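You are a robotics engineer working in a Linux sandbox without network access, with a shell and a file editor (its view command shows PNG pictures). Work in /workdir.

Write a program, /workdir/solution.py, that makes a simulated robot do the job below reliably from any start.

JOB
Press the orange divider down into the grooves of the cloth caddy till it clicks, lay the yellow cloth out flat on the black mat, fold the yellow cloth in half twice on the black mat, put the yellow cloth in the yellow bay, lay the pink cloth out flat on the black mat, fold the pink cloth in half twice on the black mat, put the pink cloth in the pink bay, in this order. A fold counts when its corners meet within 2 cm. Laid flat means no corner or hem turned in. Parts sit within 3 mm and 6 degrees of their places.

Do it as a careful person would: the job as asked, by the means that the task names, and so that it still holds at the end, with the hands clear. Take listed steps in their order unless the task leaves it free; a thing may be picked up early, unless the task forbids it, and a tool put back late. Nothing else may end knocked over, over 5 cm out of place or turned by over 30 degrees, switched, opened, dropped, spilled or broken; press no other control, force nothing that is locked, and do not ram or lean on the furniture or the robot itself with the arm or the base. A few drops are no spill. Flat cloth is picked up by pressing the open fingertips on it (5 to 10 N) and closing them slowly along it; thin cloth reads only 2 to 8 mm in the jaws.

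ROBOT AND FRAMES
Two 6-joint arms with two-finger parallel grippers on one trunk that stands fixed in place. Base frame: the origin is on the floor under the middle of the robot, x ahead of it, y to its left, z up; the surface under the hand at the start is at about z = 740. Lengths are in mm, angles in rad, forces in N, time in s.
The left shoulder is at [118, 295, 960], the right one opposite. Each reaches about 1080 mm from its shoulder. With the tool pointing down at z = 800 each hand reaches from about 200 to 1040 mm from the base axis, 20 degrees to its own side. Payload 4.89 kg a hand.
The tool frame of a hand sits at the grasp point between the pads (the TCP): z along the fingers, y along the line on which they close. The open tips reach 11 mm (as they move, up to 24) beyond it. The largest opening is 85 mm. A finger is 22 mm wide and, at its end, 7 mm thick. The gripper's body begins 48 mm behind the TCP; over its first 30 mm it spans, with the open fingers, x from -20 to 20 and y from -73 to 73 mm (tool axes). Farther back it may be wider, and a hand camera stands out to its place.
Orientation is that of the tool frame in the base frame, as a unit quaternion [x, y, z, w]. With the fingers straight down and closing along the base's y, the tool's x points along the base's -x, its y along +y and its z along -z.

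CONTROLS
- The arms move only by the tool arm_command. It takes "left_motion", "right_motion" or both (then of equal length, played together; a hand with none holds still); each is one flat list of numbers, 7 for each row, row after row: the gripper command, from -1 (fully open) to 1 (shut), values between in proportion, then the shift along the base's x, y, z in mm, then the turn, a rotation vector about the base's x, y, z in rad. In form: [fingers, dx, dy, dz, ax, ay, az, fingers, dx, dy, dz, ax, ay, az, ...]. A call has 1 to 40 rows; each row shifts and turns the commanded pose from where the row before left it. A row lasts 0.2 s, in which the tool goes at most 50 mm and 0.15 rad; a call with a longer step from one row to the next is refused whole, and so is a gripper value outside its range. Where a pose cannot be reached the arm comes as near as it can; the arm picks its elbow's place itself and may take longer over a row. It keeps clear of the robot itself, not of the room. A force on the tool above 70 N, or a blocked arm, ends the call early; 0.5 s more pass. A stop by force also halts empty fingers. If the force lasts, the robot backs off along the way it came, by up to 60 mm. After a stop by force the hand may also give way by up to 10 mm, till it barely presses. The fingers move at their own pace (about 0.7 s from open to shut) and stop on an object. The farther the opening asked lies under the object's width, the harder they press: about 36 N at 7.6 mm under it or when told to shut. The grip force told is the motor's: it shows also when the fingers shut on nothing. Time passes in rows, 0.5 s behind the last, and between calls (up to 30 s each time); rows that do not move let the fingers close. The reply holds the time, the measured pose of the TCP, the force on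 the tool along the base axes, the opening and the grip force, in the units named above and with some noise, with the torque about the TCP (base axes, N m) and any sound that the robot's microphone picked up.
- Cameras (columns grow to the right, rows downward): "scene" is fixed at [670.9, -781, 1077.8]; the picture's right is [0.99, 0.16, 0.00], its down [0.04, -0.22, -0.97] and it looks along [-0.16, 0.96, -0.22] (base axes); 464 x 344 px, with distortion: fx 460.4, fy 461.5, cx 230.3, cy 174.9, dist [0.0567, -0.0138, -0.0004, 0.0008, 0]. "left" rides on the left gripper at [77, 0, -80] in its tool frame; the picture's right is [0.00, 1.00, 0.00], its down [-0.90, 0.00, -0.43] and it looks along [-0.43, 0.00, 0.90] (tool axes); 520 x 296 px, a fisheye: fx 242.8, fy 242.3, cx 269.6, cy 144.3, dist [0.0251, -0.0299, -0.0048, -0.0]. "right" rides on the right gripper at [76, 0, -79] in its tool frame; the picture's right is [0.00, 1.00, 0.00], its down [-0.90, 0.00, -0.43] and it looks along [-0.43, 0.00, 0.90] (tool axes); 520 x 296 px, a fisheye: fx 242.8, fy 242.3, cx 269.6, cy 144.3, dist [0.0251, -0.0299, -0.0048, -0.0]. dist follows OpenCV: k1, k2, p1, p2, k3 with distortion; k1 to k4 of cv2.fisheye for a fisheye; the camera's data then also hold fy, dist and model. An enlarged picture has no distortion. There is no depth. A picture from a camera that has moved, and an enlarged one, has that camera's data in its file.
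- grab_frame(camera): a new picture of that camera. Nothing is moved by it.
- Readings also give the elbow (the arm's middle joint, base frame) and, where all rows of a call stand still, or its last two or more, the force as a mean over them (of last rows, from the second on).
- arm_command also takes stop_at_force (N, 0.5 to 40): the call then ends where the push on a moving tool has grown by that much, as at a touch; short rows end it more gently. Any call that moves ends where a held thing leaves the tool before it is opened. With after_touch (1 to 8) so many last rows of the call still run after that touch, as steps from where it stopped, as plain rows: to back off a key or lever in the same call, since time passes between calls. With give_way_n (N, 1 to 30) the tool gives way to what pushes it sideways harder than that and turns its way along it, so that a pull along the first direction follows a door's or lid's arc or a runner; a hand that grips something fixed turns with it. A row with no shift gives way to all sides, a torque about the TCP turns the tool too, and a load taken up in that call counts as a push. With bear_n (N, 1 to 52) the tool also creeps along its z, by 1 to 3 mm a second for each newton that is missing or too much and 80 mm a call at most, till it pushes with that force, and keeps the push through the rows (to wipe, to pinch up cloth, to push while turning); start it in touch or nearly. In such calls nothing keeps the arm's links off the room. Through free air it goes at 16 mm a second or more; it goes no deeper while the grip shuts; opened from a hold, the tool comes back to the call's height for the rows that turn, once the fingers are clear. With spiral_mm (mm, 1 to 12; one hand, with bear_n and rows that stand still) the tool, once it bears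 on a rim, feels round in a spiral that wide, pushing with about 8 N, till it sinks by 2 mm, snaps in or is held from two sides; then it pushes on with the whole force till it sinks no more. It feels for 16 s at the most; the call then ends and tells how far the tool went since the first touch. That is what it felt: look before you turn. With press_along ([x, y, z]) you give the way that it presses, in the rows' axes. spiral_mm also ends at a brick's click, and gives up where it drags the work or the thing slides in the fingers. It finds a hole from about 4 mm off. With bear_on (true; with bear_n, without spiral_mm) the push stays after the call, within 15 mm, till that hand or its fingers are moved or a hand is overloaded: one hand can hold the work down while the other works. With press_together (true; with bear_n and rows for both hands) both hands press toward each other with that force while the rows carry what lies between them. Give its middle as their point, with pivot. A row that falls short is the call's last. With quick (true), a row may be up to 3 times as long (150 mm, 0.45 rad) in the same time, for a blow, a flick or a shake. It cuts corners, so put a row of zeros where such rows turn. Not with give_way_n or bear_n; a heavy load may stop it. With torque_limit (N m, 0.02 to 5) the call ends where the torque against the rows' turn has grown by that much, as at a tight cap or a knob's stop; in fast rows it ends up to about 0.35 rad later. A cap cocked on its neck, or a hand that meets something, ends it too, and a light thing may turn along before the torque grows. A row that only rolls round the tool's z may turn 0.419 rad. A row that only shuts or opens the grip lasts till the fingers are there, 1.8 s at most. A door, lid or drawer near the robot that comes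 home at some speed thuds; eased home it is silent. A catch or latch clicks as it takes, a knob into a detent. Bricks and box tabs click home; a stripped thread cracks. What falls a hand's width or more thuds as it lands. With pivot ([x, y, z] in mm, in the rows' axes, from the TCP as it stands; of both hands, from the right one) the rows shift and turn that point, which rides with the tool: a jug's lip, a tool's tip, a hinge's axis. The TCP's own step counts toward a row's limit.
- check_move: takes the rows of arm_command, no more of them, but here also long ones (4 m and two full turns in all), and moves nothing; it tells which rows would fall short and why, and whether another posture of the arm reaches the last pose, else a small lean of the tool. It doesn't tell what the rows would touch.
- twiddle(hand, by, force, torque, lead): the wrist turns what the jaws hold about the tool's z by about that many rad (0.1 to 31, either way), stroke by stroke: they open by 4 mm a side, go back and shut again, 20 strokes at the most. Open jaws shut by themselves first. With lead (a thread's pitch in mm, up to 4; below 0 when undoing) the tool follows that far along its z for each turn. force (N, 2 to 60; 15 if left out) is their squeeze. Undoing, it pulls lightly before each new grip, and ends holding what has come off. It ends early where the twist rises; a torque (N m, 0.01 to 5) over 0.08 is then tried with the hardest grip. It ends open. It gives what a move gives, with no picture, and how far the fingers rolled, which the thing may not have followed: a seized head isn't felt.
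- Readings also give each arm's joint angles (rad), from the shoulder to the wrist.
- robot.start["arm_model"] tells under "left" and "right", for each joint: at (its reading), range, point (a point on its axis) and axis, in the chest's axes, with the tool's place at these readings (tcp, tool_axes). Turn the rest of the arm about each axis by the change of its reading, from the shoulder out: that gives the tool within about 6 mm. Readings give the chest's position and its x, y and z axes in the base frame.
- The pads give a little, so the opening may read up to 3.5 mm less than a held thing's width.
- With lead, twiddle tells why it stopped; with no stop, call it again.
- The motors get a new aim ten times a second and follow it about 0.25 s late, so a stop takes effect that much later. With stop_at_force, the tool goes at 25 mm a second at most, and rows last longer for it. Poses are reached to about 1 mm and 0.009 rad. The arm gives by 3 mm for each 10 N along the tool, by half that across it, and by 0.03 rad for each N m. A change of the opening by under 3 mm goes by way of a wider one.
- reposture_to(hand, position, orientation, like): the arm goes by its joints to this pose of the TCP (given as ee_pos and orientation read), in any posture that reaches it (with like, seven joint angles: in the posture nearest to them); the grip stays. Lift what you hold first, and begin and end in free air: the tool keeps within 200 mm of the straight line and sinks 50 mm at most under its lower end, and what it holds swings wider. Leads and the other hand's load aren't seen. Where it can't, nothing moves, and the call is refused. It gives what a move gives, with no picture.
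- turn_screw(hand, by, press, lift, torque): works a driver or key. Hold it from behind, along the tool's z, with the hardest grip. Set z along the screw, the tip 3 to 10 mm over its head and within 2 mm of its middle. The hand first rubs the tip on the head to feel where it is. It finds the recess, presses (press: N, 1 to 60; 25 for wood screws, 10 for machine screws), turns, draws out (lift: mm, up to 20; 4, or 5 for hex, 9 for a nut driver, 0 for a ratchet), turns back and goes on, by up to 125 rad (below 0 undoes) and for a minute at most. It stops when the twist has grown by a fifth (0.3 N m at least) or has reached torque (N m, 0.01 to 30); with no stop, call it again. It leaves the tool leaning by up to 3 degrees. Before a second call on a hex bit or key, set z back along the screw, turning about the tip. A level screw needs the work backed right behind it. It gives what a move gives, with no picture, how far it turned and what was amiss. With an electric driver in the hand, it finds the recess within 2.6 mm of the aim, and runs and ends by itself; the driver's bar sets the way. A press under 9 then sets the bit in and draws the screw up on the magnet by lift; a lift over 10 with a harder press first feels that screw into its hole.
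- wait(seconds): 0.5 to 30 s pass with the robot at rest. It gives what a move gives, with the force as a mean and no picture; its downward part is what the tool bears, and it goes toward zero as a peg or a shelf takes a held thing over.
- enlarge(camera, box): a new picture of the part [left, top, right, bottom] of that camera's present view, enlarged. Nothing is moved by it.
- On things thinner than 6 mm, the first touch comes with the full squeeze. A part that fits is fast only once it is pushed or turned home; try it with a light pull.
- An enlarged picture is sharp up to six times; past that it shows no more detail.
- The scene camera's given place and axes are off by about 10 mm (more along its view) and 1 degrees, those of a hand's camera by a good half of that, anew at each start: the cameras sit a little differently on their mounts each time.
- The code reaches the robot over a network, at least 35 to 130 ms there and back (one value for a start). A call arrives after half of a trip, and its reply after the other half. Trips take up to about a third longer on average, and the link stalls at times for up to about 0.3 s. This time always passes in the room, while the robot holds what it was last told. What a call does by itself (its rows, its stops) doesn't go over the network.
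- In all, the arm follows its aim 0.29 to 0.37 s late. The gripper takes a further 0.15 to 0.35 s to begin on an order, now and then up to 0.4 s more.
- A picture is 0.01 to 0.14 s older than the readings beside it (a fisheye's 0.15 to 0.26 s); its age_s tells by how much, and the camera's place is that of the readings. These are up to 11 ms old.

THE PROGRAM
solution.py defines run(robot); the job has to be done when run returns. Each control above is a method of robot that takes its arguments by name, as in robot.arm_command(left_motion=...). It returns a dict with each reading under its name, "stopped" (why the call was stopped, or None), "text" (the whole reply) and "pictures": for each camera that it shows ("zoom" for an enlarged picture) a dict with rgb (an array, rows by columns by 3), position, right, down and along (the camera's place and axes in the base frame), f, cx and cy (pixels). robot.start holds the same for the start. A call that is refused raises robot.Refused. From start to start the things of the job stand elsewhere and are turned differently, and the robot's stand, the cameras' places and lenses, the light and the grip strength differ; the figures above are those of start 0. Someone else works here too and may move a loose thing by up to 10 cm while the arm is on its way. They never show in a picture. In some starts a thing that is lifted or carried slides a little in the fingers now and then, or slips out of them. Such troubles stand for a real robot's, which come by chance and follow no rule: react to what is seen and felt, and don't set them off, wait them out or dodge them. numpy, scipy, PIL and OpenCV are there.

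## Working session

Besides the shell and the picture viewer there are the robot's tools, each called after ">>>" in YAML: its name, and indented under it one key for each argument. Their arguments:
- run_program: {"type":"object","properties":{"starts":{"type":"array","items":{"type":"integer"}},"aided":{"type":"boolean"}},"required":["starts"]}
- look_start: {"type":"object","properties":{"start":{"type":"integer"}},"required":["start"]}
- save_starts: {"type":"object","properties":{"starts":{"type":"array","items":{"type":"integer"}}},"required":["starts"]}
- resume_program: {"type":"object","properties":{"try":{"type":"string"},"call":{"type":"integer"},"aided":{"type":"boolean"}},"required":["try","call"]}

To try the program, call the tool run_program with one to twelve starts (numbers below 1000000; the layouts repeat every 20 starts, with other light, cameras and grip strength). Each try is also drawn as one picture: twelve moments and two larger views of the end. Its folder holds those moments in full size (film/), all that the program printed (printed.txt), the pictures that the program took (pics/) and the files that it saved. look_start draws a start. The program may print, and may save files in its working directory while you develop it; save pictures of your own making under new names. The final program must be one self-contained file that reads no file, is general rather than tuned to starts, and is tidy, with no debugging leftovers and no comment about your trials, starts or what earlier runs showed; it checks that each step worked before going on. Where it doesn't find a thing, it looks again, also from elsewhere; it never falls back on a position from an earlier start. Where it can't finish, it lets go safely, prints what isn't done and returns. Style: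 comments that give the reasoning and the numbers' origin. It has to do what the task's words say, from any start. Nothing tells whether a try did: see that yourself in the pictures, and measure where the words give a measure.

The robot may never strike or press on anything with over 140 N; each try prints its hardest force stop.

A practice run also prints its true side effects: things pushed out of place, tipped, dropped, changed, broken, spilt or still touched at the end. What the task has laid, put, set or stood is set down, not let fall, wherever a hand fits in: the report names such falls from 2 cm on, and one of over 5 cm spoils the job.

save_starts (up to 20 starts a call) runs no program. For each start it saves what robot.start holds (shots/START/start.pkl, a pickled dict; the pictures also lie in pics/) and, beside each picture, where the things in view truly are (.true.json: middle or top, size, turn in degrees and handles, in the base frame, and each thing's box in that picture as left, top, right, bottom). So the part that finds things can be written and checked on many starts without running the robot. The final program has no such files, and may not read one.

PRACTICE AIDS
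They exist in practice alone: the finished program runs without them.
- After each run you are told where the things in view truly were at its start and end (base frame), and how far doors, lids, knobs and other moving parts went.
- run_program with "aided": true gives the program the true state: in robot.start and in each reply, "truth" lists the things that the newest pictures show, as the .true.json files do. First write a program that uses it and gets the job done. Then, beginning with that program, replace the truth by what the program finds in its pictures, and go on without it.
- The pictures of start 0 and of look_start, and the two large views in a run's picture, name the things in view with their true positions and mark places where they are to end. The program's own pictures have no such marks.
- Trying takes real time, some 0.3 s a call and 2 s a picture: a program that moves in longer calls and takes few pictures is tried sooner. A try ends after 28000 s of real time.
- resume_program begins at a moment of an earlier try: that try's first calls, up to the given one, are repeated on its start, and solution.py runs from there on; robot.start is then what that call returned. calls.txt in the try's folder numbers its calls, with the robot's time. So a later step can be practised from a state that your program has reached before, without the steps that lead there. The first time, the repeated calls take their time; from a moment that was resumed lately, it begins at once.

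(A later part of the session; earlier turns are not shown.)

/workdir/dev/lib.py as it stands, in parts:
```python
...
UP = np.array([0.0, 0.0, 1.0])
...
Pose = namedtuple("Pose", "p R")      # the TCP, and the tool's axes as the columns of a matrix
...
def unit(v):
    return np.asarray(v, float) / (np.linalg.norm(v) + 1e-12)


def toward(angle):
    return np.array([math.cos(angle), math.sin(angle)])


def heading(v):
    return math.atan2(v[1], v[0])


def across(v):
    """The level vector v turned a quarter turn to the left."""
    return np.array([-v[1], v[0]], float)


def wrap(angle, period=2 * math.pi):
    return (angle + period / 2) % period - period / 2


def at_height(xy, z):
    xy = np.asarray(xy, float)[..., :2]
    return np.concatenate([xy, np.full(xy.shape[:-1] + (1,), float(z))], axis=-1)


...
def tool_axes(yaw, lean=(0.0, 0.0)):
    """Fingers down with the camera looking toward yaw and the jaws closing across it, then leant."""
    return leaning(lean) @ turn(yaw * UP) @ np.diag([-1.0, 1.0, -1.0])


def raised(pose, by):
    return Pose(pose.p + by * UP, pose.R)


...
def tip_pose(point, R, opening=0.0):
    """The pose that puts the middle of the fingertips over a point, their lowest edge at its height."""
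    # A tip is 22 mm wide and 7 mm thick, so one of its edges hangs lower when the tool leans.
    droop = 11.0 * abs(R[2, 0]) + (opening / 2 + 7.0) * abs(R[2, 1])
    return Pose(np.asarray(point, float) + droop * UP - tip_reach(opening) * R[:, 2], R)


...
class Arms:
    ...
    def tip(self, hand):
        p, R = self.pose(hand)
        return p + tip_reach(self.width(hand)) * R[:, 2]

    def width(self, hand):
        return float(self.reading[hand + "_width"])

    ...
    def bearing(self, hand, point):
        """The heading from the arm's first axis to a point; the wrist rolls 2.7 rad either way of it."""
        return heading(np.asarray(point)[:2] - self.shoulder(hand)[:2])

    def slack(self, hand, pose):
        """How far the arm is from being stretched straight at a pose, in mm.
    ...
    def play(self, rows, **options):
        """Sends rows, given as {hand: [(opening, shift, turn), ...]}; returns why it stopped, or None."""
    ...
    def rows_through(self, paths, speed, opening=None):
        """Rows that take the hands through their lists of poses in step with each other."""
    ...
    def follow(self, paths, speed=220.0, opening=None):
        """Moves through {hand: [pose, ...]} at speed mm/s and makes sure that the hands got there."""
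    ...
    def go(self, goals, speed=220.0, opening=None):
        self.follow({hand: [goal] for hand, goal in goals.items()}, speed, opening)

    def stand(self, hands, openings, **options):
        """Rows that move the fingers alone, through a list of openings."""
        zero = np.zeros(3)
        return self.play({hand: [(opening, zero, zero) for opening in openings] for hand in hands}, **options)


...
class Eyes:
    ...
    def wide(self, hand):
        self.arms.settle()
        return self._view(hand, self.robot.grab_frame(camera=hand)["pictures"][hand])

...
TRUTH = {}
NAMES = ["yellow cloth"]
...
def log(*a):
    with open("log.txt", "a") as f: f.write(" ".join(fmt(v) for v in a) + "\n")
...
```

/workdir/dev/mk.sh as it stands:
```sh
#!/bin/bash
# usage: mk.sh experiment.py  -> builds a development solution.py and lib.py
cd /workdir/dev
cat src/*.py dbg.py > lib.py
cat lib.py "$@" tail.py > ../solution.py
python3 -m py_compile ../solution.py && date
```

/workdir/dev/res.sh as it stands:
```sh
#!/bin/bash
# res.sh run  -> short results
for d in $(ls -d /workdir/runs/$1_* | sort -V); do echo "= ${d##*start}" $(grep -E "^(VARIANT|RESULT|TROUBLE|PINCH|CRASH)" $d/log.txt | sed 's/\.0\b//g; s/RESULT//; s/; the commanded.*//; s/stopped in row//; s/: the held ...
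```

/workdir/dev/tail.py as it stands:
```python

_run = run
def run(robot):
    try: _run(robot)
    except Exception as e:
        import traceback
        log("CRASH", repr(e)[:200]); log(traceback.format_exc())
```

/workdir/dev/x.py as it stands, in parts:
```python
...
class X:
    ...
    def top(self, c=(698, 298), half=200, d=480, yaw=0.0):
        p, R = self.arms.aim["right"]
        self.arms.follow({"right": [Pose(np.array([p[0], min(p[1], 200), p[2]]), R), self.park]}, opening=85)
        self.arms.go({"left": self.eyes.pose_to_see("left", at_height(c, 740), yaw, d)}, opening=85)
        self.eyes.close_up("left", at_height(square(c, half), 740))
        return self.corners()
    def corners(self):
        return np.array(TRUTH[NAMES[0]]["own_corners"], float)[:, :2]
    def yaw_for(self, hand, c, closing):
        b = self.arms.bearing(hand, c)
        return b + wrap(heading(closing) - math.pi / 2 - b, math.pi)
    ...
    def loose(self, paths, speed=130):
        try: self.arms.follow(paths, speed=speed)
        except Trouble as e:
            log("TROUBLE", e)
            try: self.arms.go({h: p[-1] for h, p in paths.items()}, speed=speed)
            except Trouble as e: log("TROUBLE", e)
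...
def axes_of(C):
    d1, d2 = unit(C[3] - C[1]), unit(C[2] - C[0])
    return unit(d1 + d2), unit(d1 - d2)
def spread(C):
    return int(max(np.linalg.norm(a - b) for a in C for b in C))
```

```bash
cd /workdir/dev; cat > y.py <<'EOF'

Q = math.pi / 2
Z3 = np.zeros(3)
class Y(X):
    def reach(self, h, pt, yaw, opening=0.0, lean=(0., 0.), way=None, need=14):
        way = toward(self.arms.bearing(h, pt)) if way is None else np.array(way, float)
        for more in np.arange(0, .8, .05):
            pose = tip_pose(pt, tool_axes(yaw, np.array(lean) + more * way), opening)
            if self.arms.slack(h, pose) > need: break
        return pose
    def slide(self, p, u, q, ut, force=6):
        a = self.arms
        dy = wrap(heading(ut) - heading(u))
        yaw = self.yaw_for("left", p, toward(heading(u) + dy / 2)) - dy / 2
        a.go({"left": self.reach("left", at_height(p, 815), yaw)}, opening=0)
        a.go({"left": self.reach("left", at_height(p, 744), yaw, need=6)}, speed=150)
        a.stand(["left"], [0] * 4, bear_n=force)
        z = a.aim["left"].p[2]
        a.play(a.rows_through({"left": [Pose(at_height(q, z), tool_axes(yaw + dy))]}, 110), bear_n=force)
        a.go({"left": raised(a.aim["left"], 90)})
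    def flatten(self, colour, mid=(698, 298)):
        NAMES[0] = colour + " cloth"
        mid = np.array(mid, float)
        T = mid + 150 * np.array([[-1, 1], [-1, -1], [1, -1], [1, 1]])
        self.arms.go({"right": self.park})
        C = self.top((700, 660), 200, 400)
        for n, i in enumerate((2, 1, 3, 0, 2, 1, 3, 0) if colour == "yellow" else (1, 2, 0, 3, 1, 2, 0, 3)):
            if np.linalg.norm(C[i] - T[i]) < 6: continue
            u = unit([-0.76, 0.65]) if n == 0 and colour == "yellow" else unit(C.mean(0) - C[i])
            ut = unit(mid - T[i])
            self.slide(C[i] + 16 * u, u, T[i] + 16 * ut, ut)
            self.eyes.wide("left")
            C = self.corners()
        return C
    def c3(self):
        self.eyes.wide("left")
        return np.array(TRUTH[NAMES[0]]["own_corners"], float) - [0, 0, 740]
    def grab(self, P, yaws, w, z=0, force=7, steps=1, ways={}, shut=0, tries=3):
        a = self.arms
        pose = lambda h, zz, need=10: [self.reach(h, at_height(P[h], self.table + zz), yaws[h], w, way=ways.get(h), need=need)]
        if len(P) == 2: a.follow({"left": pose("left", 110)}, opening=w); a.follow({"right": pose("right", 110)}, opening=w)
        a.follow({h: pose(h, 60) for h in P}, opening=w)
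        hs = list(P)
        for t in range(tries):
            a.follow({h: pose(h, 3 + z) for h in hs}, speed=130)
            a.stand(hs, [w] * 6, bear_n=force, press_along=[0, 0, -1])
            a.stand(hs, list(np.linspace(w, shut, steps + 1)[1:]), bear_n=force, press_along=[0, 0, -1])
            if max(a.width(h) for h in hs) > 12: a.stand(hs, [shut] * 3)
            log('PINCH', *[f'{a.width(h):.1f}' for h in sorted(P)])
            hs = [h for h in hs if a.width(h) < 1.0]
            if not hs or t == tries - 1: break
            a.follow({h: pose(h, 25) for h in hs}, speed=130); a.stand(hs, [w])
        mid = sum(P.values()) / len(P)
        self.off = {h: P[h] - mid for h in P}; self.yaws = yaws
        return mid
    def carry(self, pts, speed=130, ways={}):
        self.loose({h: [self.reach(h, at_height(np.array(p[:2]) + self.off[h], self.table + p[2]), self.yaws[h], lean=p[3:] or (0., 0.), way=ways.get(h)) for p in pts] for h in self.off}, speed)
    def letgo(self, w=40, up=90):
        a = self.arms
        a.stand(list(self.off), [w])
        self.loose({h: [self.reach(h, a.tip(h) + up * UP, self.yaws[h], w)] for h in self.off}, 110)
    def fold1(self, C, w=40, o=0):
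        ex, ey = axes_of(C); e = C.mean(0) + o * ey
        m = self.grab({"right": e - 131 * ex, "left": e + 135 * ex}, {"left": 0, "right": 0}, w)
        self.carry([(*m, 80), (m[0], 330, 160), (m[0], 385, 160)])
        z = self.c3()[:, 2]
        self.carry([(m[0], 315, 110), (m[0], 215, 25), (m[0], 165, 9)], 100)
        self.letgo()
        C = self.top()
        log("RESULT f1", I(C[0] - C[1]), I(C[3] - C[2]))
        return C
    def to_bay(self, C, s, w=50, back=20, edge=150):
        """s=+1: fold edge on the far side, yellow bay"""
        yaws = {"left": -Q, "right": Q}
        e = C.mean(0) + [s * (edge - back), 0]
        m = self.grab({"right": e - [0, 134], "left": e - [0, 16]}, yaws, w, z=6)
        self.carry([(m[0] - s * 45, m[1], 80), (m[0] - s * 85, m[1], 200)])
        z = self.c3()[:, 2]
        log("RESULT z", I(z))
        self.carry([(730 + s * 25, 0, 200), (730 + s * 25, 0, 150)])
        self.carry([(730 + s * 50, 0, 115), (730 + s * 115, 0, 48), (730 + s * 148, 0, 18)], 70)
        self.letgo(30, 70)
        C = self.top((730 + s * 98, 0), 120, 330, -.5)
        log("RESULT bay", spread(C))
def I(v): return np.round(v).astype(int).tolist()
EOF
cat > e10.py <<'EOF'

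def run(robot):
    x = Y(robot); a = x.arms; k = x.k
    x.park = Pose(np.array([430, -130, 1000.]), tool_axes(0.8))
    for colour, s in (("yellow", 1), ("pink", -1)):
        two = (k + (s < 0)) % 2
        rel, lean = [(12, 0), (28, 0), (14, .7)][k // 2 % 3]
        depth, w = [(38, 36), (28, 34)][k // 6 % 2]
        log("VARIANT |", colour[0], "two" if two else "one", rel, lean, depth)
        x.flatten(colour)
        C = x.fold1(x.top())
        ex = unit(C[2] + C[3] - C[0] - C[1]); ey = across(ex)
        mv, st = ([2, 3], [0, 1]) if s > 0 else ([0, 1], [2, 3])
        u = -s * ex
        e = C[mv].mean(0) + (depth - w / 2) * u
        P = {"right": e - 134 * ey, "left": e - 16 * ey} if two else {"left": e - 72 * ey}
        m = x.grab(P, {"left": -Q, "right": Q}, w, z=2, ways={"right": (0, 1)}, steps=3)
        side = (m - e) @ ey
        def arc(ts):
            C = x.c3()[:, :2]
            q = C[st].mean(0) + side * ey - (depth - 6) * u
            return [(*(m + (.25 * (1 - math.cos(math.pi * t)) + .5 * t) * (q - m)), 95 * math.sin(math.pi * t) + rel * t, *(-u * lean * t)) for t in ts]
        ts = np.linspace(0, 1, 17)
        x.carry(arc(ts[1:10]), ways={"right": (0, 1)} if s > 0 else {})
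        x.carry(arc(ts[10:]))
        c = x.c3(); log("RESULT held", I(c[mv] - [*c[st].mean(0)[:2], 0]))
        x.letgo(50)
        C = x.top((698 - s * 60, 230), 130, 350)
        c = np.array(TRUTH[NAMES[0]]["own_corners"], float) - [0, 0, 740]
        log("RESULT f2", I(c[mv] - [*c[st].mean(0)[:2], 0]), spread(C))
        x.to_bay(C[st], s)
EOF
./mk.sh x.py y.py e10.py
```

```text
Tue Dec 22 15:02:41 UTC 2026
```

>>> run_program:
  starts: [0,1,2,3,4,5,6,7,8,9,10,11]
  aided: true

```text
start 0: the program ran to its end; ended at 346 s after 201 calls; force stops 0; side effects: none; picture: runs/015_start0/film.png
truly, at the start (base frame, mm): handled divider middle [620.0, -181.0, 788.0], turned 3.0 degrees; yellow cloth middle [630.0, 671.0, 755.0], its own corners [[554.0, 775.0, 747.0], [554.0, 568.0, 744.0], [705.0, 582.0, 741.0], [712.0, 776.0, 741.0]], 36% lying open; black mat top [730.0, 330.0, 740.0], turned 90.0 degrees; yellow bay top [828.0, 0.0, 744.0], turned 90.0 degrees; pink cloth middle [831.0, 671.0, 754.0], its own corners [[723.0, 769.0, 743.0], [744.0, 578.0, 741.0], [887.0, 573.0, 741.0], [900.0, 764.0, 741.0]], 37% lying open; pink bay top [632.0, 0.0, 744.0], turned 90.0 degrees; cloth caddy middle [730.0, 0.0, 760.0], turned -90.0 degrees; divider stand middle [620.0, -181.0, 751.0], turned 3.0 degrees
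truly, at the end (base frame, mm): handled divider middle [620.0, -181.0, 788.0], turned 3.0 degrees; yellow cloth middle [822.0, -5.0, 754.0], its own corners [[764.0, 71.0, 746.0], [764.0, 57.0, 745.0], [759.0, 66.0, 765.0], [728.0, 34.0, 745.0]], 25% lying open; black mat top [730.0, 330.0, 740.0], turned 90.0 degrees; yellow bay top [828.0, 0.0, 744.0], turned 90.0 degrees; pink cloth middle [621.0, 4.0, 751.0], its own corners [[697.0, 74.0, 755.0], [559.0, -35.0, 763.0], [645.0, 78.0, 745.0], [694.0, 90.0, 745.0]], 26% lying open; pink bay top [632.0, 0.0, 744.0], turned 90.0 degrees; cloth caddy middle [730.0, 0.0, 760.0], turned -90.0 degrees; divider stand middle [620.0, -181.0, 751.0], turned 3.0 degrees; silicone spacer middle [380.0, -305.0, 749.0], turned -90.0 degrees; silicone spacer middle [392.0, -355.0, 749.0], turned -90.0 degrees; carriage plate middle [540.0, -370.0, 762.0], turned -90.0 degrees; silicone spacer middle [380.0, -405.0, 749.0], turned -90.0 degrees; silicone spacer middle [392.0, -455.0, 749.0], turned -90.0 degrees

start 1: the program ran to its end; ended at 329 s after 194 calls; force stops 0; side effects: none; picture: runs/015_start1/film.png
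truly, at the start (base frame, mm): handled divider middle [673.0, -190.0, 788.0], turned 20.0 degrees; yellow cloth middle [630.0, 671.0, 755.0], its own corners [[554.0, 775.0, 747.0], [554.0, 568.0, 744.0], [705.0, 582.0, 741.0], [712.0, 776.0, 741.0]], 36% lying open; black mat top [730.0, 330.0, 740.0], turned 90.0 degrees; yellow bay top [828.0, 0.0, 744.0], turned 90.0 degrees; pink cloth middle [831.0, 671.0, 754.0], its own corners [[723.0, 769.0, 743.0], [744.0, 578.0, 741.0], [887.0, 573.0, 741.0], [900.0, 764.0, 741.0]], 37% lying open; pink bay top [632.0, 0.0, 744.0], turned 90.0 degrees; cloth caddy middle [730.0, 0.0, 760.0], turned -90.0 degrees; divider stand middle [673.0, -190.0, 751.0], turned 20.0 degrees; silicone spacer middle [380.0, -305.0, 749.0], turned -90.0 degrees
truly, at the end (base frame, mm): handled divider middle [673.0, -190.0, 788.0], turned 20.0 degrees; yellow cloth middle [831.0, -8.0, 752.0], its own corners [[759.0, 72.0, 749.0], [770.0, 54.0, 745.0], [761.0, 62.0, 758.0], [759.0, 57.0, 757.0]], 27% lying open; black mat top [730.0, 330.0, 740.0], turned 90.0 degrees; yellow bay top [828.0, 0.0, 744.0], turned 90.0 degrees; pink cloth middle [621.0, -12.0, 755.0], its own corners [[703.0, 69.0, 746.0], [591.0, 85.0, 748.0], [620.0, -49.0, 745.0], [705.0, 68.0, 745.0]], 29% lying open; pink bay top [632.0, 0.0, 744.0], turned 90.0 degrees; cloth caddy middle [730.0, 0.0, 760.0], turned -90.0 degrees; divider stand middle [673.0, -190.0, 751.0], turned 20.0 degrees; silicone spacer middle [380.0, -305.0, 749.0], turned -90.0 degrees; silicone spacer middle [392.0, -355.0, 749.0], turned -90.0 degrees; carriage plate middle [540.0, -370.0, 762.0], turned -90.0 degrees; silicone spacer middle [380.0, -405.0, 749.0], turned -90.0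 degrees; silicone spacer middle [392.0, -455.0, 749.0], turned -90.0 degrees

start 2: the program ran to its end; ended at 334 s after 201 calls; force stops 0; side effects: none; picture: runs/015_start2/film.png
truly, at the start (base frame, mm): handled divider middle [620.0, -191.0, 788.0], turned 12.0 degrees; yellow cloth middle [630.0, 671.0, 755.0], its own corners [[554.0, 775.0, 747.0], [554.0, 568.0, 744.0], [705.0, 582.0, 741.0], [712.0, 776.0, 741.0]], 36% lying open; black mat top [730.0, 330.0, 740.0], turned 90.0 degrees; yellow bay top [828.0, 0.0, 744.0], turned 90.0 degrees; pink cloth middle [831.0, 671.0, 754.0], its own corners [[723.0, 769.0, 743.0], [744.0, 578.0, 741.0], [887.0, 573.0, 741.0], [900.0, 764.0, 741.0]], 37% lying open; pink bay top [632.0, 0.0, 744.0], turned 90.0 degrees; cloth caddy middle [730.0, 0.0, 760.0], turned -90.0 degrees; divider stand middle [620.0, -191.0, 751.0], turned 12.0 degrees; silicone spacer middle [380.0, -305.0, 749.0], turned -90.0 degrees
truly, at the end (base frame, mm): handled divider middle [620.0, -191.0, 788.0], turned 12.0 degrees; yellow cloth middle [834.0, -3.0, 753.0], its own corners [[742.0, 69.0, 746.0], [799.0, -4.0, 745.0], [911.0, 44.0, 745.0], [746.0, 59.0, 747.0]], 27% lying open; black mat top [730.0, 330.0, 740.0], turned 90.0 degrees; yellow bay top [828.0, 0.0, 744.0], turned 90.0 degrees; pink cloth middle [624.0, -4.0, 752.0], its own corners [[703.0, 72.0, 764.0], [549.0, -34.0, 759.0], [697.0, 46.0, 745.0], [692.0, 78.0, 745.0]], 26% lying open; pink bay top [632.0, 0.0, 744.0], turned 90.0 degrees; cloth caddy middle [730.0, 0.0, 760.0], turned -90.0 degrees; divider stand middle [620.0, -191.0, 751.0], turned 12.0 degrees; silicone spacer middle [380.0, -305.0, 749.0],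 turned -90.0 degrees; silicone spacer middle [392.0, -355.0, 749.0], turned -90.0 degrees; carriage plate middle [540.0, -370.0, 762.0], turned -90.0 degrees; silicone spacer middle [380.0, -405.0, 749.0], turned -90.0 degrees; silicone spacer middle [392.0, -455.0, 749.0], turned -90.0 degrees

start 3: the program ran to its end; ended at 348 s after 194 calls; force stops 0; side effects: none; picture: runs/015_start3/film.png
truly, at the start (base frame, mm): handled divider middle [780.0, -194.0, 788.0], turned 11.0 degrees; yellow cloth middle [630.0, 671.0, 755.0], its own corners [[554.0, 775.0, 747.0], [553.0, 568.0, 744.0], [705.0, 582.0, 741.0], [712.0, 776.0, 741.0]], 36% lying open; black mat top [730.0, 330.0, 740.0], turned 90.0 degrees; yellow bay top [828.0, 0.0, 744.0], turned 90.0 degrees; pink cloth middle [831.0, 671.0, 754.0], its own corners [[723.0, 769.0, 743.0], [744.0, 579.0, 741.0], [886.0, 574.0, 741.0], [900.0, 764.0, 741.0]], 37% lying open; pink bay top [632.0, 0.0, 744.0], turned 90.0 degrees; cloth caddy middle [730.0, 0.0, 760.0], turned -90.0 degrees; divider stand middle [780.0, -194.0, 751.0], turned 11.0 degrees
truly, at the end (base frame, mm): handled divider middle [780.0, -194.0, 788.0], turned 11.0 degrees; yellow cloth middle [826.0, 1.0, 751.0], its own corners [[748.0, 77.0, 748.0], [758.0, 58.0, 745.0], [764.0, 67.0, 764.0], [753.0, 64.0, 762.0]], 27% lying open; black mat top [730.0, 330.0, 740.0], turned 90.0 degrees; yellow bay top [828.0, 0.0, 744.0], turned 90.0 degrees; pink cloth middle [619.0, 4.0, 751.0], its own corners [[715.0, 74.0, 745.0], [699.0, 76.0, 746.0], [666.0, 67.0, 745.0], [654.0, 81.0, 746.0]], 28% lying open; pink bay top [632.0, 0.0, 744.0], turned 90.0 degrees; cloth caddy middle [730.0, 0.0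, 760.0], turned -90.0 degrees; silicone spacer middle [380.0, -305.0, 749.0], turned -90.0 degrees; divider stand middle [780.0, -194.0, 751.0], turned 11.0 degrees; silicone spacer middle [392.0, -355.0, 749.0], turned -90.0 degrees; carriage plate middle [540.0, -370.0, 762.0], turned -90.0 degrees; carriage rest middle [540.0, -370.0, 747.0], turned -90.0 degrees; silicone spacer middle [380.0, -405.0, 749.0], turned -90.0 degrees; silicone spacer middle [392.0, -455.0, 749.0], turned -90.0 degrees

start 4: the program ran to its end; ended at 335 s after 201 calls; force stops 0; side effects: none; picture: runs/015_start4/film.png
truly, at the start (base frame, mm): handled divider middle [726.0, -195.0, 788.0], turned -13.0 degrees; yellow cloth middle [630.0, 671.0, 755.0], its own corners [[554.0, 775.0, 747.0], [554.0, 568.0, 744.0], [705.0, 582.0, 741.0], [712.0, 776.0, 741.0]], 36% lying open; black mat top [730.0, 330.0, 740.0], turned 90.0 degrees; yellow bay top [828.0, 0.0, 744.0], turned 90.0 degrees; pink cloth middle [831.0, 671.0, 754.0], its own corners [[723.0, 769.0, 743.0], [744.0, 578.0, 741.0], [887.0, 573.0, 741.0], [900.0, 764.0, 741.0]], 37% lying open; pink bay top [632.0, 0.0, 744.0], turned 90.0 degrees; cloth caddy middle [730.0, 0.0, 760.0], turned -90.0 degrees
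truly, at the end (base frame, mm): handled divider middle [726.0, -195.0, 788.0], turned -13.0 degrees; yellow cloth middle [842.0, 6.0, 749.0], its own corners [[775.0, 93.0, 748.0], [782.0, 79.0, 745.0], [783.0, 76.0, 751.0], [771.0, 78.0, 749.0]], 28% lying open; black mat top [730.0, 330.0, 740.0], turned 90.0 degrees; yellow bay top [828.0, 0.0, 744.0], turned 90.0 degrees; pink cloth middle [618.0, 7.0, 752.0], its own corners [[699.0, 92.0, 756.0], [543.0, -43.0, 745.0], [666.0, 91.0, 745.0], [682.0, 93.0, 746.0]], 26% lying open; pink bay top [632.0, 0.0, 744.0], turned 90.0 degrees; cloth caddy middle [730.0, 0.0, 760.0], turned -90.0 degrees; silicone spacer middle [380.0, -305.0, 749.0], turned -90.0 degrees; divider stand middle [726.0, -195.0, 751.0], turned -13.0 degrees; silicone spacer middle [392.0, -355.0, 749.0], turned -90.0 degrees; carriage plate middle [540.0, -370.0, 762.0], turned -90.0 degrees; silicone spacer middle [380.0, -405.0, 749.0], turned -90.0 degrees; silicone spacer middle [392.0, -455.0, 749.0], turned -90.0 degrees

start 5: the program ran to its end; ended at 327 s after 194 calls; force stops 0; side effects: none; picture: runs/015_start5/film.png
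truly, at the start (base frame, mm): handled divider middle [632.0, -184.0, 788.0], turned 22.0 degrees; yellow cloth middle [630.0, 671.0, 755.0], its own corners [[554.0, 775.0, 747.0], [554.0, 568.0, 744.0], [705.0, 582.0, 741.0], [712.0, 776.0, 741.0]], 36% lying open; black mat top [730.0, 330.0, 740.0], turned 90.0 degrees; yellow bay top [828.0, 0.0, 744.0], turned 90.0 degrees; pink cloth middle [831.0, 671.0, 754.0], its own corners [[723.0, 769.0, 743.0], [744.0, 578.0, 741.0], [887.0, 573.0, 741.0], [900.0, 764.0, 741.0]], 37% lying open; pink bay top [632.0, 0.0, 744.0], turned 90.0 degrees; cloth caddy middle [730.0, 0.0, 760.0], turned -90.0 degrees; divider stand middle [632.0, -184.0, 751.0], turned 22.0 degrees; silicone spacer middle [380.0, -305.0, 749.0], turned -90.0 degrees
truly, at the end (base frame, mm): handled divider middle [632.0, -184.0, 788.0], turned 22.0 degrees; yellow cloth middle [834.0, -2.0, 750.0], its own corners [[751.0, 67.0, 747.0], [757.0, 54.0, 745.0], [786.0, 79.0, 747.0], [755.0, 58.0, 762.0]], 27% lying open; black mat top [730.0, 330.0, 740.0], turned 90.0 degrees; yellow bay top [828.0, 0.0, 744.0], turned 90.0 degrees; pink cloth middle [616.0, 4.0, 748.0], its own corners [[703.0, 70.0, 745.0], [688.0, 71.0, 752.0], [670.0, 81.0, 745.0], [673.0, 86.0, 747.0]], 28% lying open; pink bay top [632.0, 0.0, 744.0], turned 90.0 degrees; cloth caddy middle [730.0, 0.0, 760.0], turned -90.0 degrees; divider stand middle [632.0, -184.0, 751.0], turned 22.0 degrees; silicone spacer middle [380.0, -305.0, 749.0], turned -90.0 degrees; silicone spacer middle [392.0, -355.0, 749.0], turned -90.0 degrees; carriage plate middle [540.0, -370.0, 762.0], turned -90.0 degrees; silicone spacer middle [380.0, -405.0, 749.0], turned -90.0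 degrees; silicone spacer middle [392.0, -455.0, 749.0], turned -90.0 degrees

start 6: the program ran to its end; ended at 342 s after 201 calls; force stops 0; side effects: none; picture: runs/015_start6/film.png
truly, at the start (base frame, mm): handled divider middle [607.0, -171.0, 788.0], turned -6.0 degrees; yellow cloth middle [630.0, 671.0, 755.0], its own corners [[554.0, 775.0, 747.0], [554.0, 568.0, 744.0], [705.0, 582.0, 741.0], [712.0, 776.0, 741.0]], 36% lying open; black mat top [730.0, 330.0, 740.0], turned 90.0 degrees; yellow bay top [828.0, 0.0, 744.0], turned 90.0 degrees; pink cloth middle [831.0, 671.0, 754.0], its own corners [[723.0, 769.0, 743.0], [744.0, 578.0, 741.0], [887.0, 573.0, 741.0], [900.0, 764.0, 741.0]], 37% lying open; pink bay top [632.0, 0.0, 744.0], turned 90.0 degrees; divider stand middle [607.0, -171.0, 751.0], turned -6.0 degrees; cloth caddy middle [730.0, 0.0, 760.0], turned -90.0 degrees; silicone spacer middle [380.0, -305.0, 749.0], turned -90.0 degrees
truly, at the end (base frame, mm): handled divider middle [607.0, -171.0, 788.0], turned -6.0 degrees; yellow cloth middle [847.0, -9.0, 759.0], its own corners [[764.0, 61.0, 750.0], [762.0, -47.0, 746.0], [892.0, 89.0, 754.0], [770.0, 64.0, 753.0]], 25% lying open; black mat top [730.0, 330.0, 740.0], turned 90.0 degrees; yellow bay top [828.0, 0.0, 744.0], turned 90.0 degrees; pink cloth middle [631.0, -17.0, 755.0], its own corners [[721.0, 17.0, 754.0], [653.0, 53.0, 745.0], [654.0, 51.0, 745.0], [685.0, 19.0, 745.0]], 26% lying open; pink bay top [632.0, 0.0, 744.0], turned 90.0 degrees; cloth caddy middle [730.0, 0.0, 760.0], turned -90.0 degrees; divider stand middle [607.0, -171.0, 751.0], turned -6.0 degrees; silicone spacer middle [380.0, -305.0, 749.0],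 turned -90.0 degrees; silicone spacer middle [392.0, -355.0, 749.0], turned -90.0 degrees; carriage plate middle [540.0, -370.0, 762.0], turned -90.0 degrees; silicone spacer middle [380.0, -405.0, 749.0], turned -90.0 degrees; silicone spacer middle [392.0, -455.0, 749.0], turned -90.0 degrees

start 7: the program ran to its end; ended at 335 s after 194 calls; force stops 0; side effects: none; picture: runs/015_start7/film.png
truly, at the start (base frame, mm): handled divider middle [612.0, -170.0, 788.0], turned 1.0 degrees; yellow cloth middle [630.0, 671.0, 755.0], its own corners [[554.0, 775.0, 747.0], [554.0, 568.0, 744.0], [705.0, 582.0, 741.0], [712.0, 776.0, 741.0]], 36% lying open; black mat top [730.0, 330.0, 740.0], turned 90.0 degrees; yellow bay top [828.0, 0.0, 744.0], turned 90.0 degrees; pink cloth middle [831.0, 671.0, 754.0], its own corners [[723.0, 769.0, 743.0], [744.0, 578.0, 741.0], [887.0, 573.0, 741.0], [900.0, 764.0, 741.0]], 37% lying open; pink bay top [632.0, 0.0, 744.0], turned 90.0 degrees; cloth caddy middle [730.0, 0.0, 760.0], turned -90.0 degrees; divider stand middle [612.0, -170.0, 751.0], turned 1.0 degrees
truly, at the end (base frame, mm): handled divider middle [612.0, -170.0, 788.0], turned 1.0 degrees; yellow cloth middle [838.0, 4.0, 751.0], its own corners [[763.0, 91.0, 749.0], [775.0, 67.0, 745.0], [885.0, -5.0, 766.0], [775.0, 64.0, 759.0]], 27% lying open; black mat top [730.0, 330.0, 740.0], turned 90.0 degrees; yellow bay top [828.0, 0.0, 744.0], turned 90.0 degrees; pink cloth middle [624.0, -5.0, 757.0], its own corners [[717.0, 54.0, 745.0], [629.0, 83.0, 745.0], [719.0, -53.0, 745.0], [691.0, 77.0, 745.0]], 26% lying open; pink bay top [632.0, 0.0, 744.0], turned 90.0 degrees; cloth caddy middle [730.0, 0.0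, 760.0], turned -90.0 degrees; divider stand middle [612.0, -170.0, 751.0], turned 1.0 degrees; silicone spacer middle [380.0, -305.0, 749.0], turned -90.0 degrees; silicone spacer middle [392.0, -355.0, 749.0], turned -90.0 degrees; carriage plate middle [540.0, -370.0, 762.0], turned -90.0 degrees; carriage rest middle [540.0, -370.0, 747.0], turned -90.0 degrees; silicone spacer middle [380.0, -405.0, 749.0], turned -90.0 degrees; silicone spacer middle [392.0, -455.0, 749.0], turned -90.0 degrees

start 8: the program ran to its end; ended at 316 s after 187 calls; force stops 0; side effects: none; picture: runs/015_start8/film.png
truly, at the start (base frame, mm): handled divider middle [648.0, -204.0, 788.0], turned -6.0 degrees; yellow cloth middle [630.0, 671.0, 755.0], its own corners [[554.0, 775.0, 747.0], [554.0, 568.0, 744.0], [705.0, 582.0, 741.0], [712.0, 776.0, 741.0]], 36% lying open; black mat top [730.0, 330.0, 740.0], turned 90.0 degrees; yellow bay top [828.0, 0.0, 744.0], turned 90.0 degrees; pink cloth middle [831.0, 671.0, 754.0], its own corners [[723.0, 769.0, 743.0], [744.0, 578.0, 741.0], [887.0, 573.0, 741.0], [900.0, 764.0, 741.0]], 37% lying open; pink bay top [632.0, 0.0, 744.0], turned 90.0 degrees; cloth caddy middle [730.0, 0.0, 760.0], turned -90.0 degrees; divider stand middle [648.0, -204.0, 751.0], turned -6.0 degrees
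truly, at the end (base frame, mm): handled divider middle [648.0, -204.0, 788.0], turned -6.0 degrees; yellow cloth middle [828.0, 1.0, 749.0], its own corners [[762.0, 81.0, 748.0], [766.0, 65.0, 745.0], [757.0, 72.0, 758.0], [744.0, 72.0, 746.0]], 28% lying open; black mat top [730.0, 330.0, 740.0], turned 90.0 degrees; yellow bay top [828.0, 0.0, 744.0], turned 90.0 degrees; pink cloth middle [630.0, -2.0, 750.0], its own corners [[726.0, 65.0, 749.0], [624.0, -25.0, 754.0], [679.0, 60.0, 745.0], [693.0, 73.0, 746.0]], 28% lying open; pink bay top [632.0, 0.0, 744.0], turned 90.0 degrees; cloth caddy middle [730.0, 0.0, 760.0], turned -90.0 degrees; silicone spacer middle [380.0, -305.0, 749.0], turned -90.0 degrees; divider stand middle [648.0, -204.0, 751.0], turned -6.0 degrees; silicone spacer middle [392.0, -355.0, 749.0], turned -90.0 degrees; carriage plate middle [540.0, -370.0, 762.0], turned -90.0 degrees; silicone spacer middle [380.0, -405.0, 749.0], turned -90.0 degrees; silicone spacer middle [392.0, -455.0, 749.0], turned -90.0 degrees

start 9: the program ran to its end; ended at 321 s after 187 calls; force stops 0; side effects: none; picture: runs/015_start9/film.png
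truly, at the start (base frame, mm): handled divider middle [644.0, -168.0, 788.0], turned -18.0 degrees; yellow cloth middle [630.0, 671.0, 755.0], its own corners [[554.0, 775.0, 747.0], [554.0, 568.0, 744.0], [705.0, 582.0, 741.0], [712.0, 776.0, 741.0]], 36% lying open; black mat top [730.0, 330.0, 740.0], turned 90.0 degrees; yellow bay top [828.0, 0.0, 744.0], turned 90.0 degrees; pink cloth middle [831.0, 671.0, 754.0], its own corners [[723.0, 769.0, 743.0], [744.0, 578.0, 741.0], [887.0, 573.0, 741.0], [900.0, 764.0, 741.0]], 37% lying open; pink bay top [632.0, 0.0, 744.0], turned 90.0 degrees; cloth caddy middle [730.0, 0.0, 760.0], turned -90.0 degrees; divider stand middle [644.0, -168.0, 751.0], turned -18.0 degrees
truly, at the end (base frame, mm): handled divider middle [644.0, -168.0, 788.0], turned -18.0 degrees; yellow cloth middle [828.0, 4.0, 752.0], its own corners [[780.0, 90.0, 747.0], [783.0, 67.0, 745.0], [761.0, 85.0, 750.0], [754.0, 74.0, 757.0]], 28% lying open; black mat top [730.0, 330.0, 740.0], turned 90.0 degrees; yellow bay top [828.0, 0.0, 744.0], turned 90.0 degrees; pink cloth middle [625.0, -3.0, 755.0], its own corners [[732.0, 21.0, 745.0], [601.0, 93.0, 772.0], [700.0, 8.0, 745.0], [695.0, 81.0, 745.0]], 27% lying open; pink bay top [632.0, 0.0, 744.0], turned 90.0 degrees; cloth caddy middle [730.0, 0.0, 760.0], turned -90.0 degrees; divider stand middle [644.0, -168.0, 751.0], turned -18.0 degrees; silicone spacer middle [380.0, -305.0, 749.0], turned -90.0 degrees; silicone spacer middle [392.0, -355.0, 749.0], turned -90.0 degrees; carriage plate middle [540.0, -370.0, 762.0], turned -90.0 degrees; silicone spacer middle [380.0, -405.0, 749.0], turned -90.0 degrees; silicone spacer middle [392.0, -455.0, 749.0], turned -90.0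 degrees

start 10: the program ran to its end; ended at 272 s after 171 calls; force stops 0; side effects: none; picture: runs/015_start10/film.png
truly, at the start (base frame, mm): handled divider middle [707.0, -206.0, 788.0], turned -4.0 degrees; yellow cloth middle [630.0, 671.0, 755.0], its own corners [[554.0, 775.0, 747.0], [554.0, 568.0, 744.0], [705.0, 582.0, 741.0], [712.0, 776.0, 741.0]], 36% lying open; black mat top [730.0, 330.0, 740.0], turned 90.0 degrees; yellow bay top [828.0, 0.0, 744.0], turned 90.0 degrees; pink cloth middle [831.0, 671.0, 754.0], its own corners [[723.0, 769.0, 743.0], [744.0, 578.0, 741.0], [887.0, 573.0, 741.0], [900.0, 764.0, 741.0]], 37% lying open; pink bay top [632.0, 0.0, 744.0], turned 90.0 degrees; cloth caddy middle [730.0, 0.0, 760.0], turned -90.0 degrees; divider stand middle [707.0, -206.0, 751.0], turned -4.0 degrees; silicone spacer middle [380.0, -305.0, 749.0], turned -90.0 degrees; carriage plate middle [540.0, -370.0, 762.0], turned -90.0 degrees; silicone spacer middle [392.0, -355.0, 749.0], turned -90.0 degrees
truly, at the end (base frame, mm): handled divider middle [707.0, -206.0, 788.0], turned -4.0 degrees; yellow cloth middle [824.0, 8.0, 753.0], its own corners [[735.0, 75.0, 752.0], [767.0, 42.0, 745.0], [784.0, 88.0, 753.0], [740.0, 54.0, 760.0]], 26% lying open; black mat top [730.0, 330.0, 740.0], turned 90.0 degrees; yellow bay top [828.0, 0.0, 744.0], turned 90.0 degrees; pink cloth middle [690.0, 228.0, 743.0], its own corners [[537.0, 305.0, 747.0], [541.0, 292.0, 741.0], [838.0, 298.0, 741.0], [831.0, 305.0, 742.0]], 52% lying open; pink bay top [632.0, 0.0, 744.0], turned 90.0 degrees; cloth caddy middle [730.0, 0.0, 760.0], turned -90.0 degrees; divider stand middle [707.0, -206.0, 751.0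], turned -4.0 degrees

start 11: the program ran to its end; ended at 339 s after 201 calls; force stops 0; side effects: none; picture: runs/015_start11/film.png
truly, at the start (base frame, mm): handled divider middle [750.0, -177.0, 788.0], turned -26.0 degrees; yellow cloth middle [630.0, 671.0, 755.0], its own corners [[554.0, 775.0, 747.0], [554.0, 568.0, 744.0], [705.0, 582.0, 741.0], [712.0, 776.0, 741.0]], 36% lying open; black mat top [730.0, 330.0, 740.0], turned 90.0 degrees; yellow bay top [828.0, 0.0, 744.0], turned 90.0 degrees; pink cloth middle [831.0, 671.0, 754.0], its own corners [[723.0, 769.0, 743.0], [744.0, 578.0, 741.0], [887.0, 573.0, 741.0], [900.0, 764.0, 741.0]], 37% lying open; pink bay top [632.0, 0.0, 744.0], turned 90.0 degrees; cloth caddy middle [730.0, 0.0, 760.0], turned -90.0 degrees; divider stand middle [750.0, -177.0, 751.0], turned -26.0 degrees
truly, at the end (base frame, mm): handled divider middle [750.0, -177.0, 788.0], turned -26.0 degrees; yellow cloth middle [842.0, 11.0, 750.0], its own corners [[775.0, 89.0, 747.0], [778.0, 71.0, 745.0], [777.0, 84.0, 754.0], [770.0, 72.0, 757.0]], 27% lying open; black mat top [730.0, 330.0, 740.0], turned 90.0 degrees; yellow bay top [828.0, 0.0, 744.0], turned 90.0 degrees; pink cloth middle [615.0, -8.0, 755.0], its own corners [[697.0, 80.0, 745.0], [557.0, 94.0, 745.0], [650.0, -94.0, 745.0], [703.0, 57.0, 745.0]], 28% lying open; pink bay top [632.0, 0.0, 744.0], turned 90.0 degrees; cloth caddy middle [730.0, 0.0, 760.0], turned -90.0 degrees; silicone spacer middle [380.0, -305.0, 749.0], turned -90.0 degrees; divider stand middle [750.0, -177.0, 751.0], turned -26.0 degrees; silicone spacer middle [392.0, -355.0, 749.0], turned -90.0 degrees; carriage plate middle [540.0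, -370.0, 762.0], turned -90.0 degrees; silicone spacer middle [380.0, -405.0, 749.0], turned -90.0 degrees; silicone spacer middle [392.0, -455.0, 749.0], turned -90.0 degrees
```

```bash
cd /workdir/dev; ./res.sh 015 | sed 's/VARIANT//g; s/PINCH/P/g'; grep -B3 "RESULT f2" ../runs/015_start0/log.txt | grep view; cat mont.py
```

```text
= 0  | y one 12 0 38 P 2.8 3 f1 [-8,8] [-3,3] P 2.6 held [[118,-74,26],[49,-14,9]] f2 [[134,-64,20],[62,-13,5]] 151 P 3.8 4.1 z [48,45,82,44] bay 51  | p two 12 0 38 P 2.2 2.8 f1 [-3,11] [-2,6] P 2.6 8.1 held [[-39,10,6],[-146,-102,17]] f2 [[-60,4,6],[-146,-104,17]] 180 P 5.2 3.9 z [89,230,64,83] bay 183
= 1  | y two 12 0 38 P 3.1 2.7 f1 [-8,7] [-4,3] P 2.9 3.6 held [[115,-48,16],[26,0,11]] f2 [[115,-48,13],[9,1,18]] 128 P 5.5 3.1 z [59,57,83,70] bay 21  | p one 12 0 38 P 2.4 2.6 f1 [-2,10] [0,2] P 5.1 held [[1,-23,27],[-165,20,1]] f2 [[7,-11,4],[-165,20,1]] 174 P 8.9 7.6 z [75,182,21,67] bay 144
= 2  | y one 28 0 38 P 3 2.8 f1 [-6,11] [-3,3] P 2.3 held [[188,-58,5],[58,-12,39]] f2 [[192,-58,4],[80,-24,5]] 203 P 3 8.2 z [63,26,173,74] bay 170  | p two 28 0 38 P 2.7 2.8 f1 [-3,8] [-2,4] P 3 2.2 held [[-33,4,26],[-154,-104,19]] f2 [[19,-3,16],[-154,-102,17]] 199 P 11 3.4 z [74,232,51,92] bay 186
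= 3  | y two 28 0 38 P 2.9 2.8 f1 [-7,9] [-5,3] P 3.7 3.6 held [[34,-4,25],[34,-1,32]] f2 [[-2,-5,21],[-14,-2,18]] 17 P 4.1 3 z [62,60,89,72] bay 21  | p one 28 0 38 P 3.3 2.7 f1 [-4,8] [-3,5] P 5.8 held [[-60,-10,47],[-58,-14,27]] f2 [[32,-4,1],[16,-8,4]] 34 P 7.5 4 z [51,76,64,83] bay 61
= 4  | y one 14 0.70 38 P 2.7 3.7 f1 [-8,8] [-3,4] P 7.2 held [[52,-6,24],[44,-6,37]] f2 [[11,-1,19],[-1,1,5]] 16 P 10.9 3.7 z [65,62,101,84] bay 18  | p two 14 0.70 38 P 2.8 2.9 f1 [-4,7] [-2,3] P 3.2 3.3 held [[-33,2,16],[-165,-122,1]] f2 [[2,0,19],[-166,-122,1]] 207 P 10.4 8.6 z [91,188,83,92] bay 206
= 5  | y two 14 0.70 38 P 2.7 3 f1 [-8,10] [-4,3] P 3.4 4 held [[130,-46,20],[32,0,20]] f2 [[129,-44,15],[10,0,19]] 140 P 8.8 5.2 z [54,58,105,65] bay 38  | p one 14 0.70 38 P 2.2 2.4 f1 [-5,6] [-3,5] P 4.4 held [[-22,0,29],[-52,-10,9]] f2 [[26,-13,1],[8,-8,7]] 31 P 11.1 7.6 z [66,94,72,76] bay 34
= 6  | y one 12 0 28 P 3.2 3.3 f1 [-10,9] [-6,9] P 2.9 held [[142,13,5],[52,-11,15]] f2 [[144,17,6],[58,-11,6]] 148 P 3.7 3.5 z [65,17,198,100] bay 188  | p two 12 0 28 P 2.5 2.2 f1 [-4,7] [-2,3] P 3.7 8.4 held [[-30,-2,3],[-141,-118,19]] f2 [[-42,-4,8],[-142,-120,18]] 185 P 3.2 4.1 z [32,131,63,41] bay 76
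= 7  | y two 12 0 28 P 2.8 3 f1 [-8,8] [-5,3] P 3.2 7.1 held [[133,-72,16],[27,-4,12]] f2 [[134,-74,15],[22,-10,16]] 160 P 4.3 3.8 z [76,77,221,98] bay 155  | p one 12 0 28 P 2.7 2.5 f1 [-4,11] [-1,5] P 9.3 held [[-32,-12,34],[-180,30,1]] f2 [[-36,-6,24],[-180,34,1]] 184 P 4.4 5.2 z [65,150,34,79] bay 163
= 8  | y one 28 0 28 P 3.9 2.3 f1 [-8,10] [-4,6] P 4.1 held [[87,-46,11],[60,-16,25]] f2 [[86,-35,6],[-20,2,3]] 113 P 10.8 4.2 z [75,72,84,67] bay 23  | p two 28 0 28 P 2.4 3.5 f1 [-3,6] [-2,3] P 3.8 7.7 held [[-15,-4,15],[-123,-112,22]] f2 [[-45,-10,5],[-124,-112,22]] 167 P 6.3 10.3 z [53,166,60,80] bay 136
= 9  | y two 28 0 28 P 3.3 3 f1 [-10,7] [-4,4] P 4 3.4 held [[126,-82,23],[26,-4,27]] f2 [[126,-81,23],[52,-4,6]] 156 P 5.3 4 z [69,64,74,54] bay 30  | p one 28 0 28 P 3.4 3.1 f1 [-4,7] [-2,3] P 10.3 held [[-10,-5,20],[-166,29,1]] f2 [[-2,-10,4],[-162,33,1]] 166 P 4.9 3.5 z [53,188,36,75] bay 149
= 10  | y one 14 0.70 28 P 2.7 2.8 f1 [-23,27] [-4,4] P 3.6 held [[28,-21,4],[-6,-31,14]] f2 [[28,-21,4],[-12,-33,17]] 51 P 3.2 2.9 z [51,56,109,61] bay 55  | p two 14 0.70 28 P 2.5 2.1 f1 [-3,10] [-1,3] P 0.1 0 CRASH Trouble(' 1 (left hand) lost
= 11  | y two 14 0.70 28 P 2.6 2.2 f1 [-11,5] [-6,4] P 2.3 4.5 held [[141,-77,17],[24,-2,18]] f2 [[144,-74,17],[40,-8,13]] 167 P 6.5 10.9 z [67,64,90,76] bay 18  | p one 14 0.70 28 P 2.8 3.2 f1 [-2,11] [1,2] P 1.6 held [[15,-14,1],[-167,28,1]] f2 [[15,-8,2],[-167,28,1]] 185 P 10.9 6.7 z [85,169,22,70] bay 209
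    view v/017_l
    view v/031_l
import sys, cv2, numpy as np, glob, os
def montage(files, out, cols=3, w=520, h=None):
    ims = []
    files = [f for f in files if not isinstance(f, str) or os.path.exists(f)]
    for f in files:
        im = cv2.imread(f) if isinstance(f, str) else f
        s = w / im.shape[1]
        if h and im.shape[0] * s > h: s = h / im.shape[0]
        im = cv2.resize(im, None, fx=s, fy=s, interpolation=cv2.INTER_AREA if s < 1 else cv2.INTER_CUBIC)
        if isinstance(f, str): cv2.putText(im, os.path.basename(f)[:-4], (4, 14), 0, 0.45, (0, 255, 0), 1)
        ims.append(im[:, :w])
    rows = []
    for i in range(0, len(ims), cols):
        r = ims[i:i + cols]
        H = max(x.shape[0] for x in r)
        r = [np.pad(x, ((0, H - x.shape[0]), (0, w - x.shape[1]), (0, 0))) for x in r]
        r += [np.zeros_like(r[0])] * (cols - len(r))
        rows.append(np.hstack(r))
    cv2.imwrite(out, np.vstack(rows))
if __name__ == "__main__":
    cols, w = int(sys.argv[1]), int(sys.argv[2])
    montage(sys.argv[3:], "/workdir/dev/m.png", cols, w, w)
```

```bash
cd /workdir/dev; ./res.sh 014 | sed 's/VARIANT//g; s/PINCHt [0-9]*//g; s/PINCH/P/g'; python3 mont.py 4 380 ../runs/015_start{3,4,5}/v/0{13,17,19}_l.png ../runs/015_start{3,4,5}/v/031_l.png; grep view ../runs/015_start3/log.txt | wc -l; grep -E "view|RESULT" ../runs/015_start3/log.txt | cut -c1-16 | tr -d '\n' | sed 's/ *view v//g'
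```

```text
= 0  48 1 7 o 3 -6 0  P 2.6/7 3/5 z [2,6,0,14] fold1 [-3,6] [0,-8]  P 4/37 3.2/5 z [35,32,0,36] fold2 [[26,32],[29,25],[0,0],[41,14]] 43  P 3/36 3.8/35 z [39,20,0,17] 800.00 bay [[33,54],[16,39],[0,0],[28,33]] 63
= 1  58 1 7 o 6 -3 8  P 11.6/26 11.1/30 z [32,23,0,17] fold1 [-9,0] [-5,-9]  P 4.1/31 3.4/11 z [37,33,0,30] fold2 [[12,3],[15,-20],[0,0],[86,2]] 86  P 6.8/19 2.8/31 z [15,14,0,25] 837.00 bay [[10,-9],[12,-16],[0,0],[82,-7]] 82
= 2  68 1 7 o 9 -6 16  P 10.7/27 10.8/27 z [16,12,0,9] fold1 [-11,1] [-3,-1]  P 3.8/27 3.4/27 z [25,18,0,18] fold2 [[3,5],[16,1],[0,0],[26,14]] 29  P 7.7/21 6.4/11 z [19,16,0,13] 849.00 bay [[10,5],[13,-2],[0,0],[21,1]] 21
= 3  48 -8 7 o 6 -9 8  P 11.5/28 2.1/30 z [21,-11,0,12] fold1 [-18,-26] [-15,-8]  P 2.9/31 7.3/14 z [0,6,0,9] fold2 [[-14,-13],[-4,0],[0,0],[25,-11]] 39  P 6.8/19 4.5/31 z [4,1,0,17] 833.00 bay [[-7,-18],[-5,-10],[0,0],[27,-11]] 34
= 4  58 -8 7 o 3 -6 0  P 2.9/27 2.9/13 z [12,9,0,2] fold1 [-8,4] [-4,-1]  P 9.8/28 6.4/4 z [44,0,0,27] fold2 [[-4,115],[-51,17],[0,0],[-5,95]] 115  P 6.8/20 8.1/4 z [65,-7,0,49] 784.00 bay [[42,175],[7,67],[0,0],[35,157]] 179
= 5  68 -8 7 o 6 -3 8  P 10.7/31 3.5/4 z [26,28,0,17] fold1 [1,7] [3,-13]  P 9.5/26 4.8/31 z [31,-1,0,18] fold2 [[20,25],[-4,-11],[0,0],[21,12]] 43  P 7.6/26 8.8/23 z [33,1,0,12] 834.00 bay [[24,28],[-2,-14],[0,0],[22,10]] 49
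= 6  48 -12 10 o 9 -6 16  P 3/11 10.7/28 z [36,25,0,31] fold1 [1,-5] [5,-26]  P 4.4/28 3.6/11 z [16,0,0,4] fold2 [[10,3],[-4,-5],[0,0],[7,-19]] 22  P 10.4/22 8.4/16 z [21,0,0,-4] 834.00 bay [[9,4],[-5,-7],[0,0],[12,-27]] 31
= 7  58 -12 10 o 6 -9 8  P 10.2/35 10.4/34 z [19,6,0,12] fold1 [-12,-4] [-5,-2]  P 10.4/26 4.6/11 z [48,15,0,29] fold2 [[65,127],[29,51],[0,0],[55,121]] 142  P 5.6/6 3.5/12 z [70,30,0,53] 779.00 bay [[65,132],[26,39],[0,0],[60,123]] 147
= 8  68 -12 10 o 3 -6 0  P 6.6/7 2.1/25 z [19,21,0,27] fold1 [9,10] [-8,-9]  P 28.8/0 27.3/1 z [-15,-20,0,-19] fold2 [[-212,13],[-231,-7],[0,0],[8,-11]] 239  P 7.3/11 3.6/25 z [37,1,0,1] 839.00 bay [[6,-1],[-6,-25],[0,0],[10,-17]] 26
= 9  48 1 10 o 6 -3 8  P 3.6/6 4/3 z [4,10,0,14] fold1 [-1,10] [2,-4]  P 9.3/24 3.6/25 z [29,-1,0,10] fold2 [[12,14],[-7,-16],[0,0],[12,-13]] 35  P 11.6/25 3/25 z [37,4,0,-25] 811.00 bay [[26,21],[0,-15],[0,0],[17,-53]] 74
= 10  58 1 10 o 9 -6 16  P 3.1/15 10.9/33 z [19,6,0,14] fold1 [-9,-4] [-6,-4]  P 9.7/35 8.9/36 z [39,24,0,25] fold2 [[34,45],[23,22],[0,0],[31,22]] 56  P 7.2/11 6.9/21 z [46,29,0,30] 819.00 bay [[43,22],[28,1],[0,0],[37,5]] 48
= 11  68 1 10 o 6 -9 8  P 3.8/30 0/25 z [-18,-21,0,26] fold1 [65,215] [-5,-14]  P 5.8/20 2.1/30 z [57,55,0,8] fold2 [[138,119],[34,-51],[0,0],[10,-19]] 199  P 11.1/30 4.6/30 z [35,51,0,12] 871.00 bay [[130,78],[23,-38],[0,0],[5,-21]] 159
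32
/001_l/002_r/003_l/004_l/005_l/006_l/007_l/008_l/009_l/010_l/011_l/012_lRESULT f1 [-7, 9/013_l/014_l/015_lRESULT held [[34/016_lRESULT f2 [[-2,/017_lRESULT z [62, 60/018_lRESULT bay 21/019_l/020_l/021_l/022_l/023_l/024_l/025_l/026_lRESULT f1 [-4, 8/027_l/028_l/029_lRESULT held [[-6/030_lRESULT f2 [[32,/031_lRESULT z [51, 76/032_lRESULT bay 61
```

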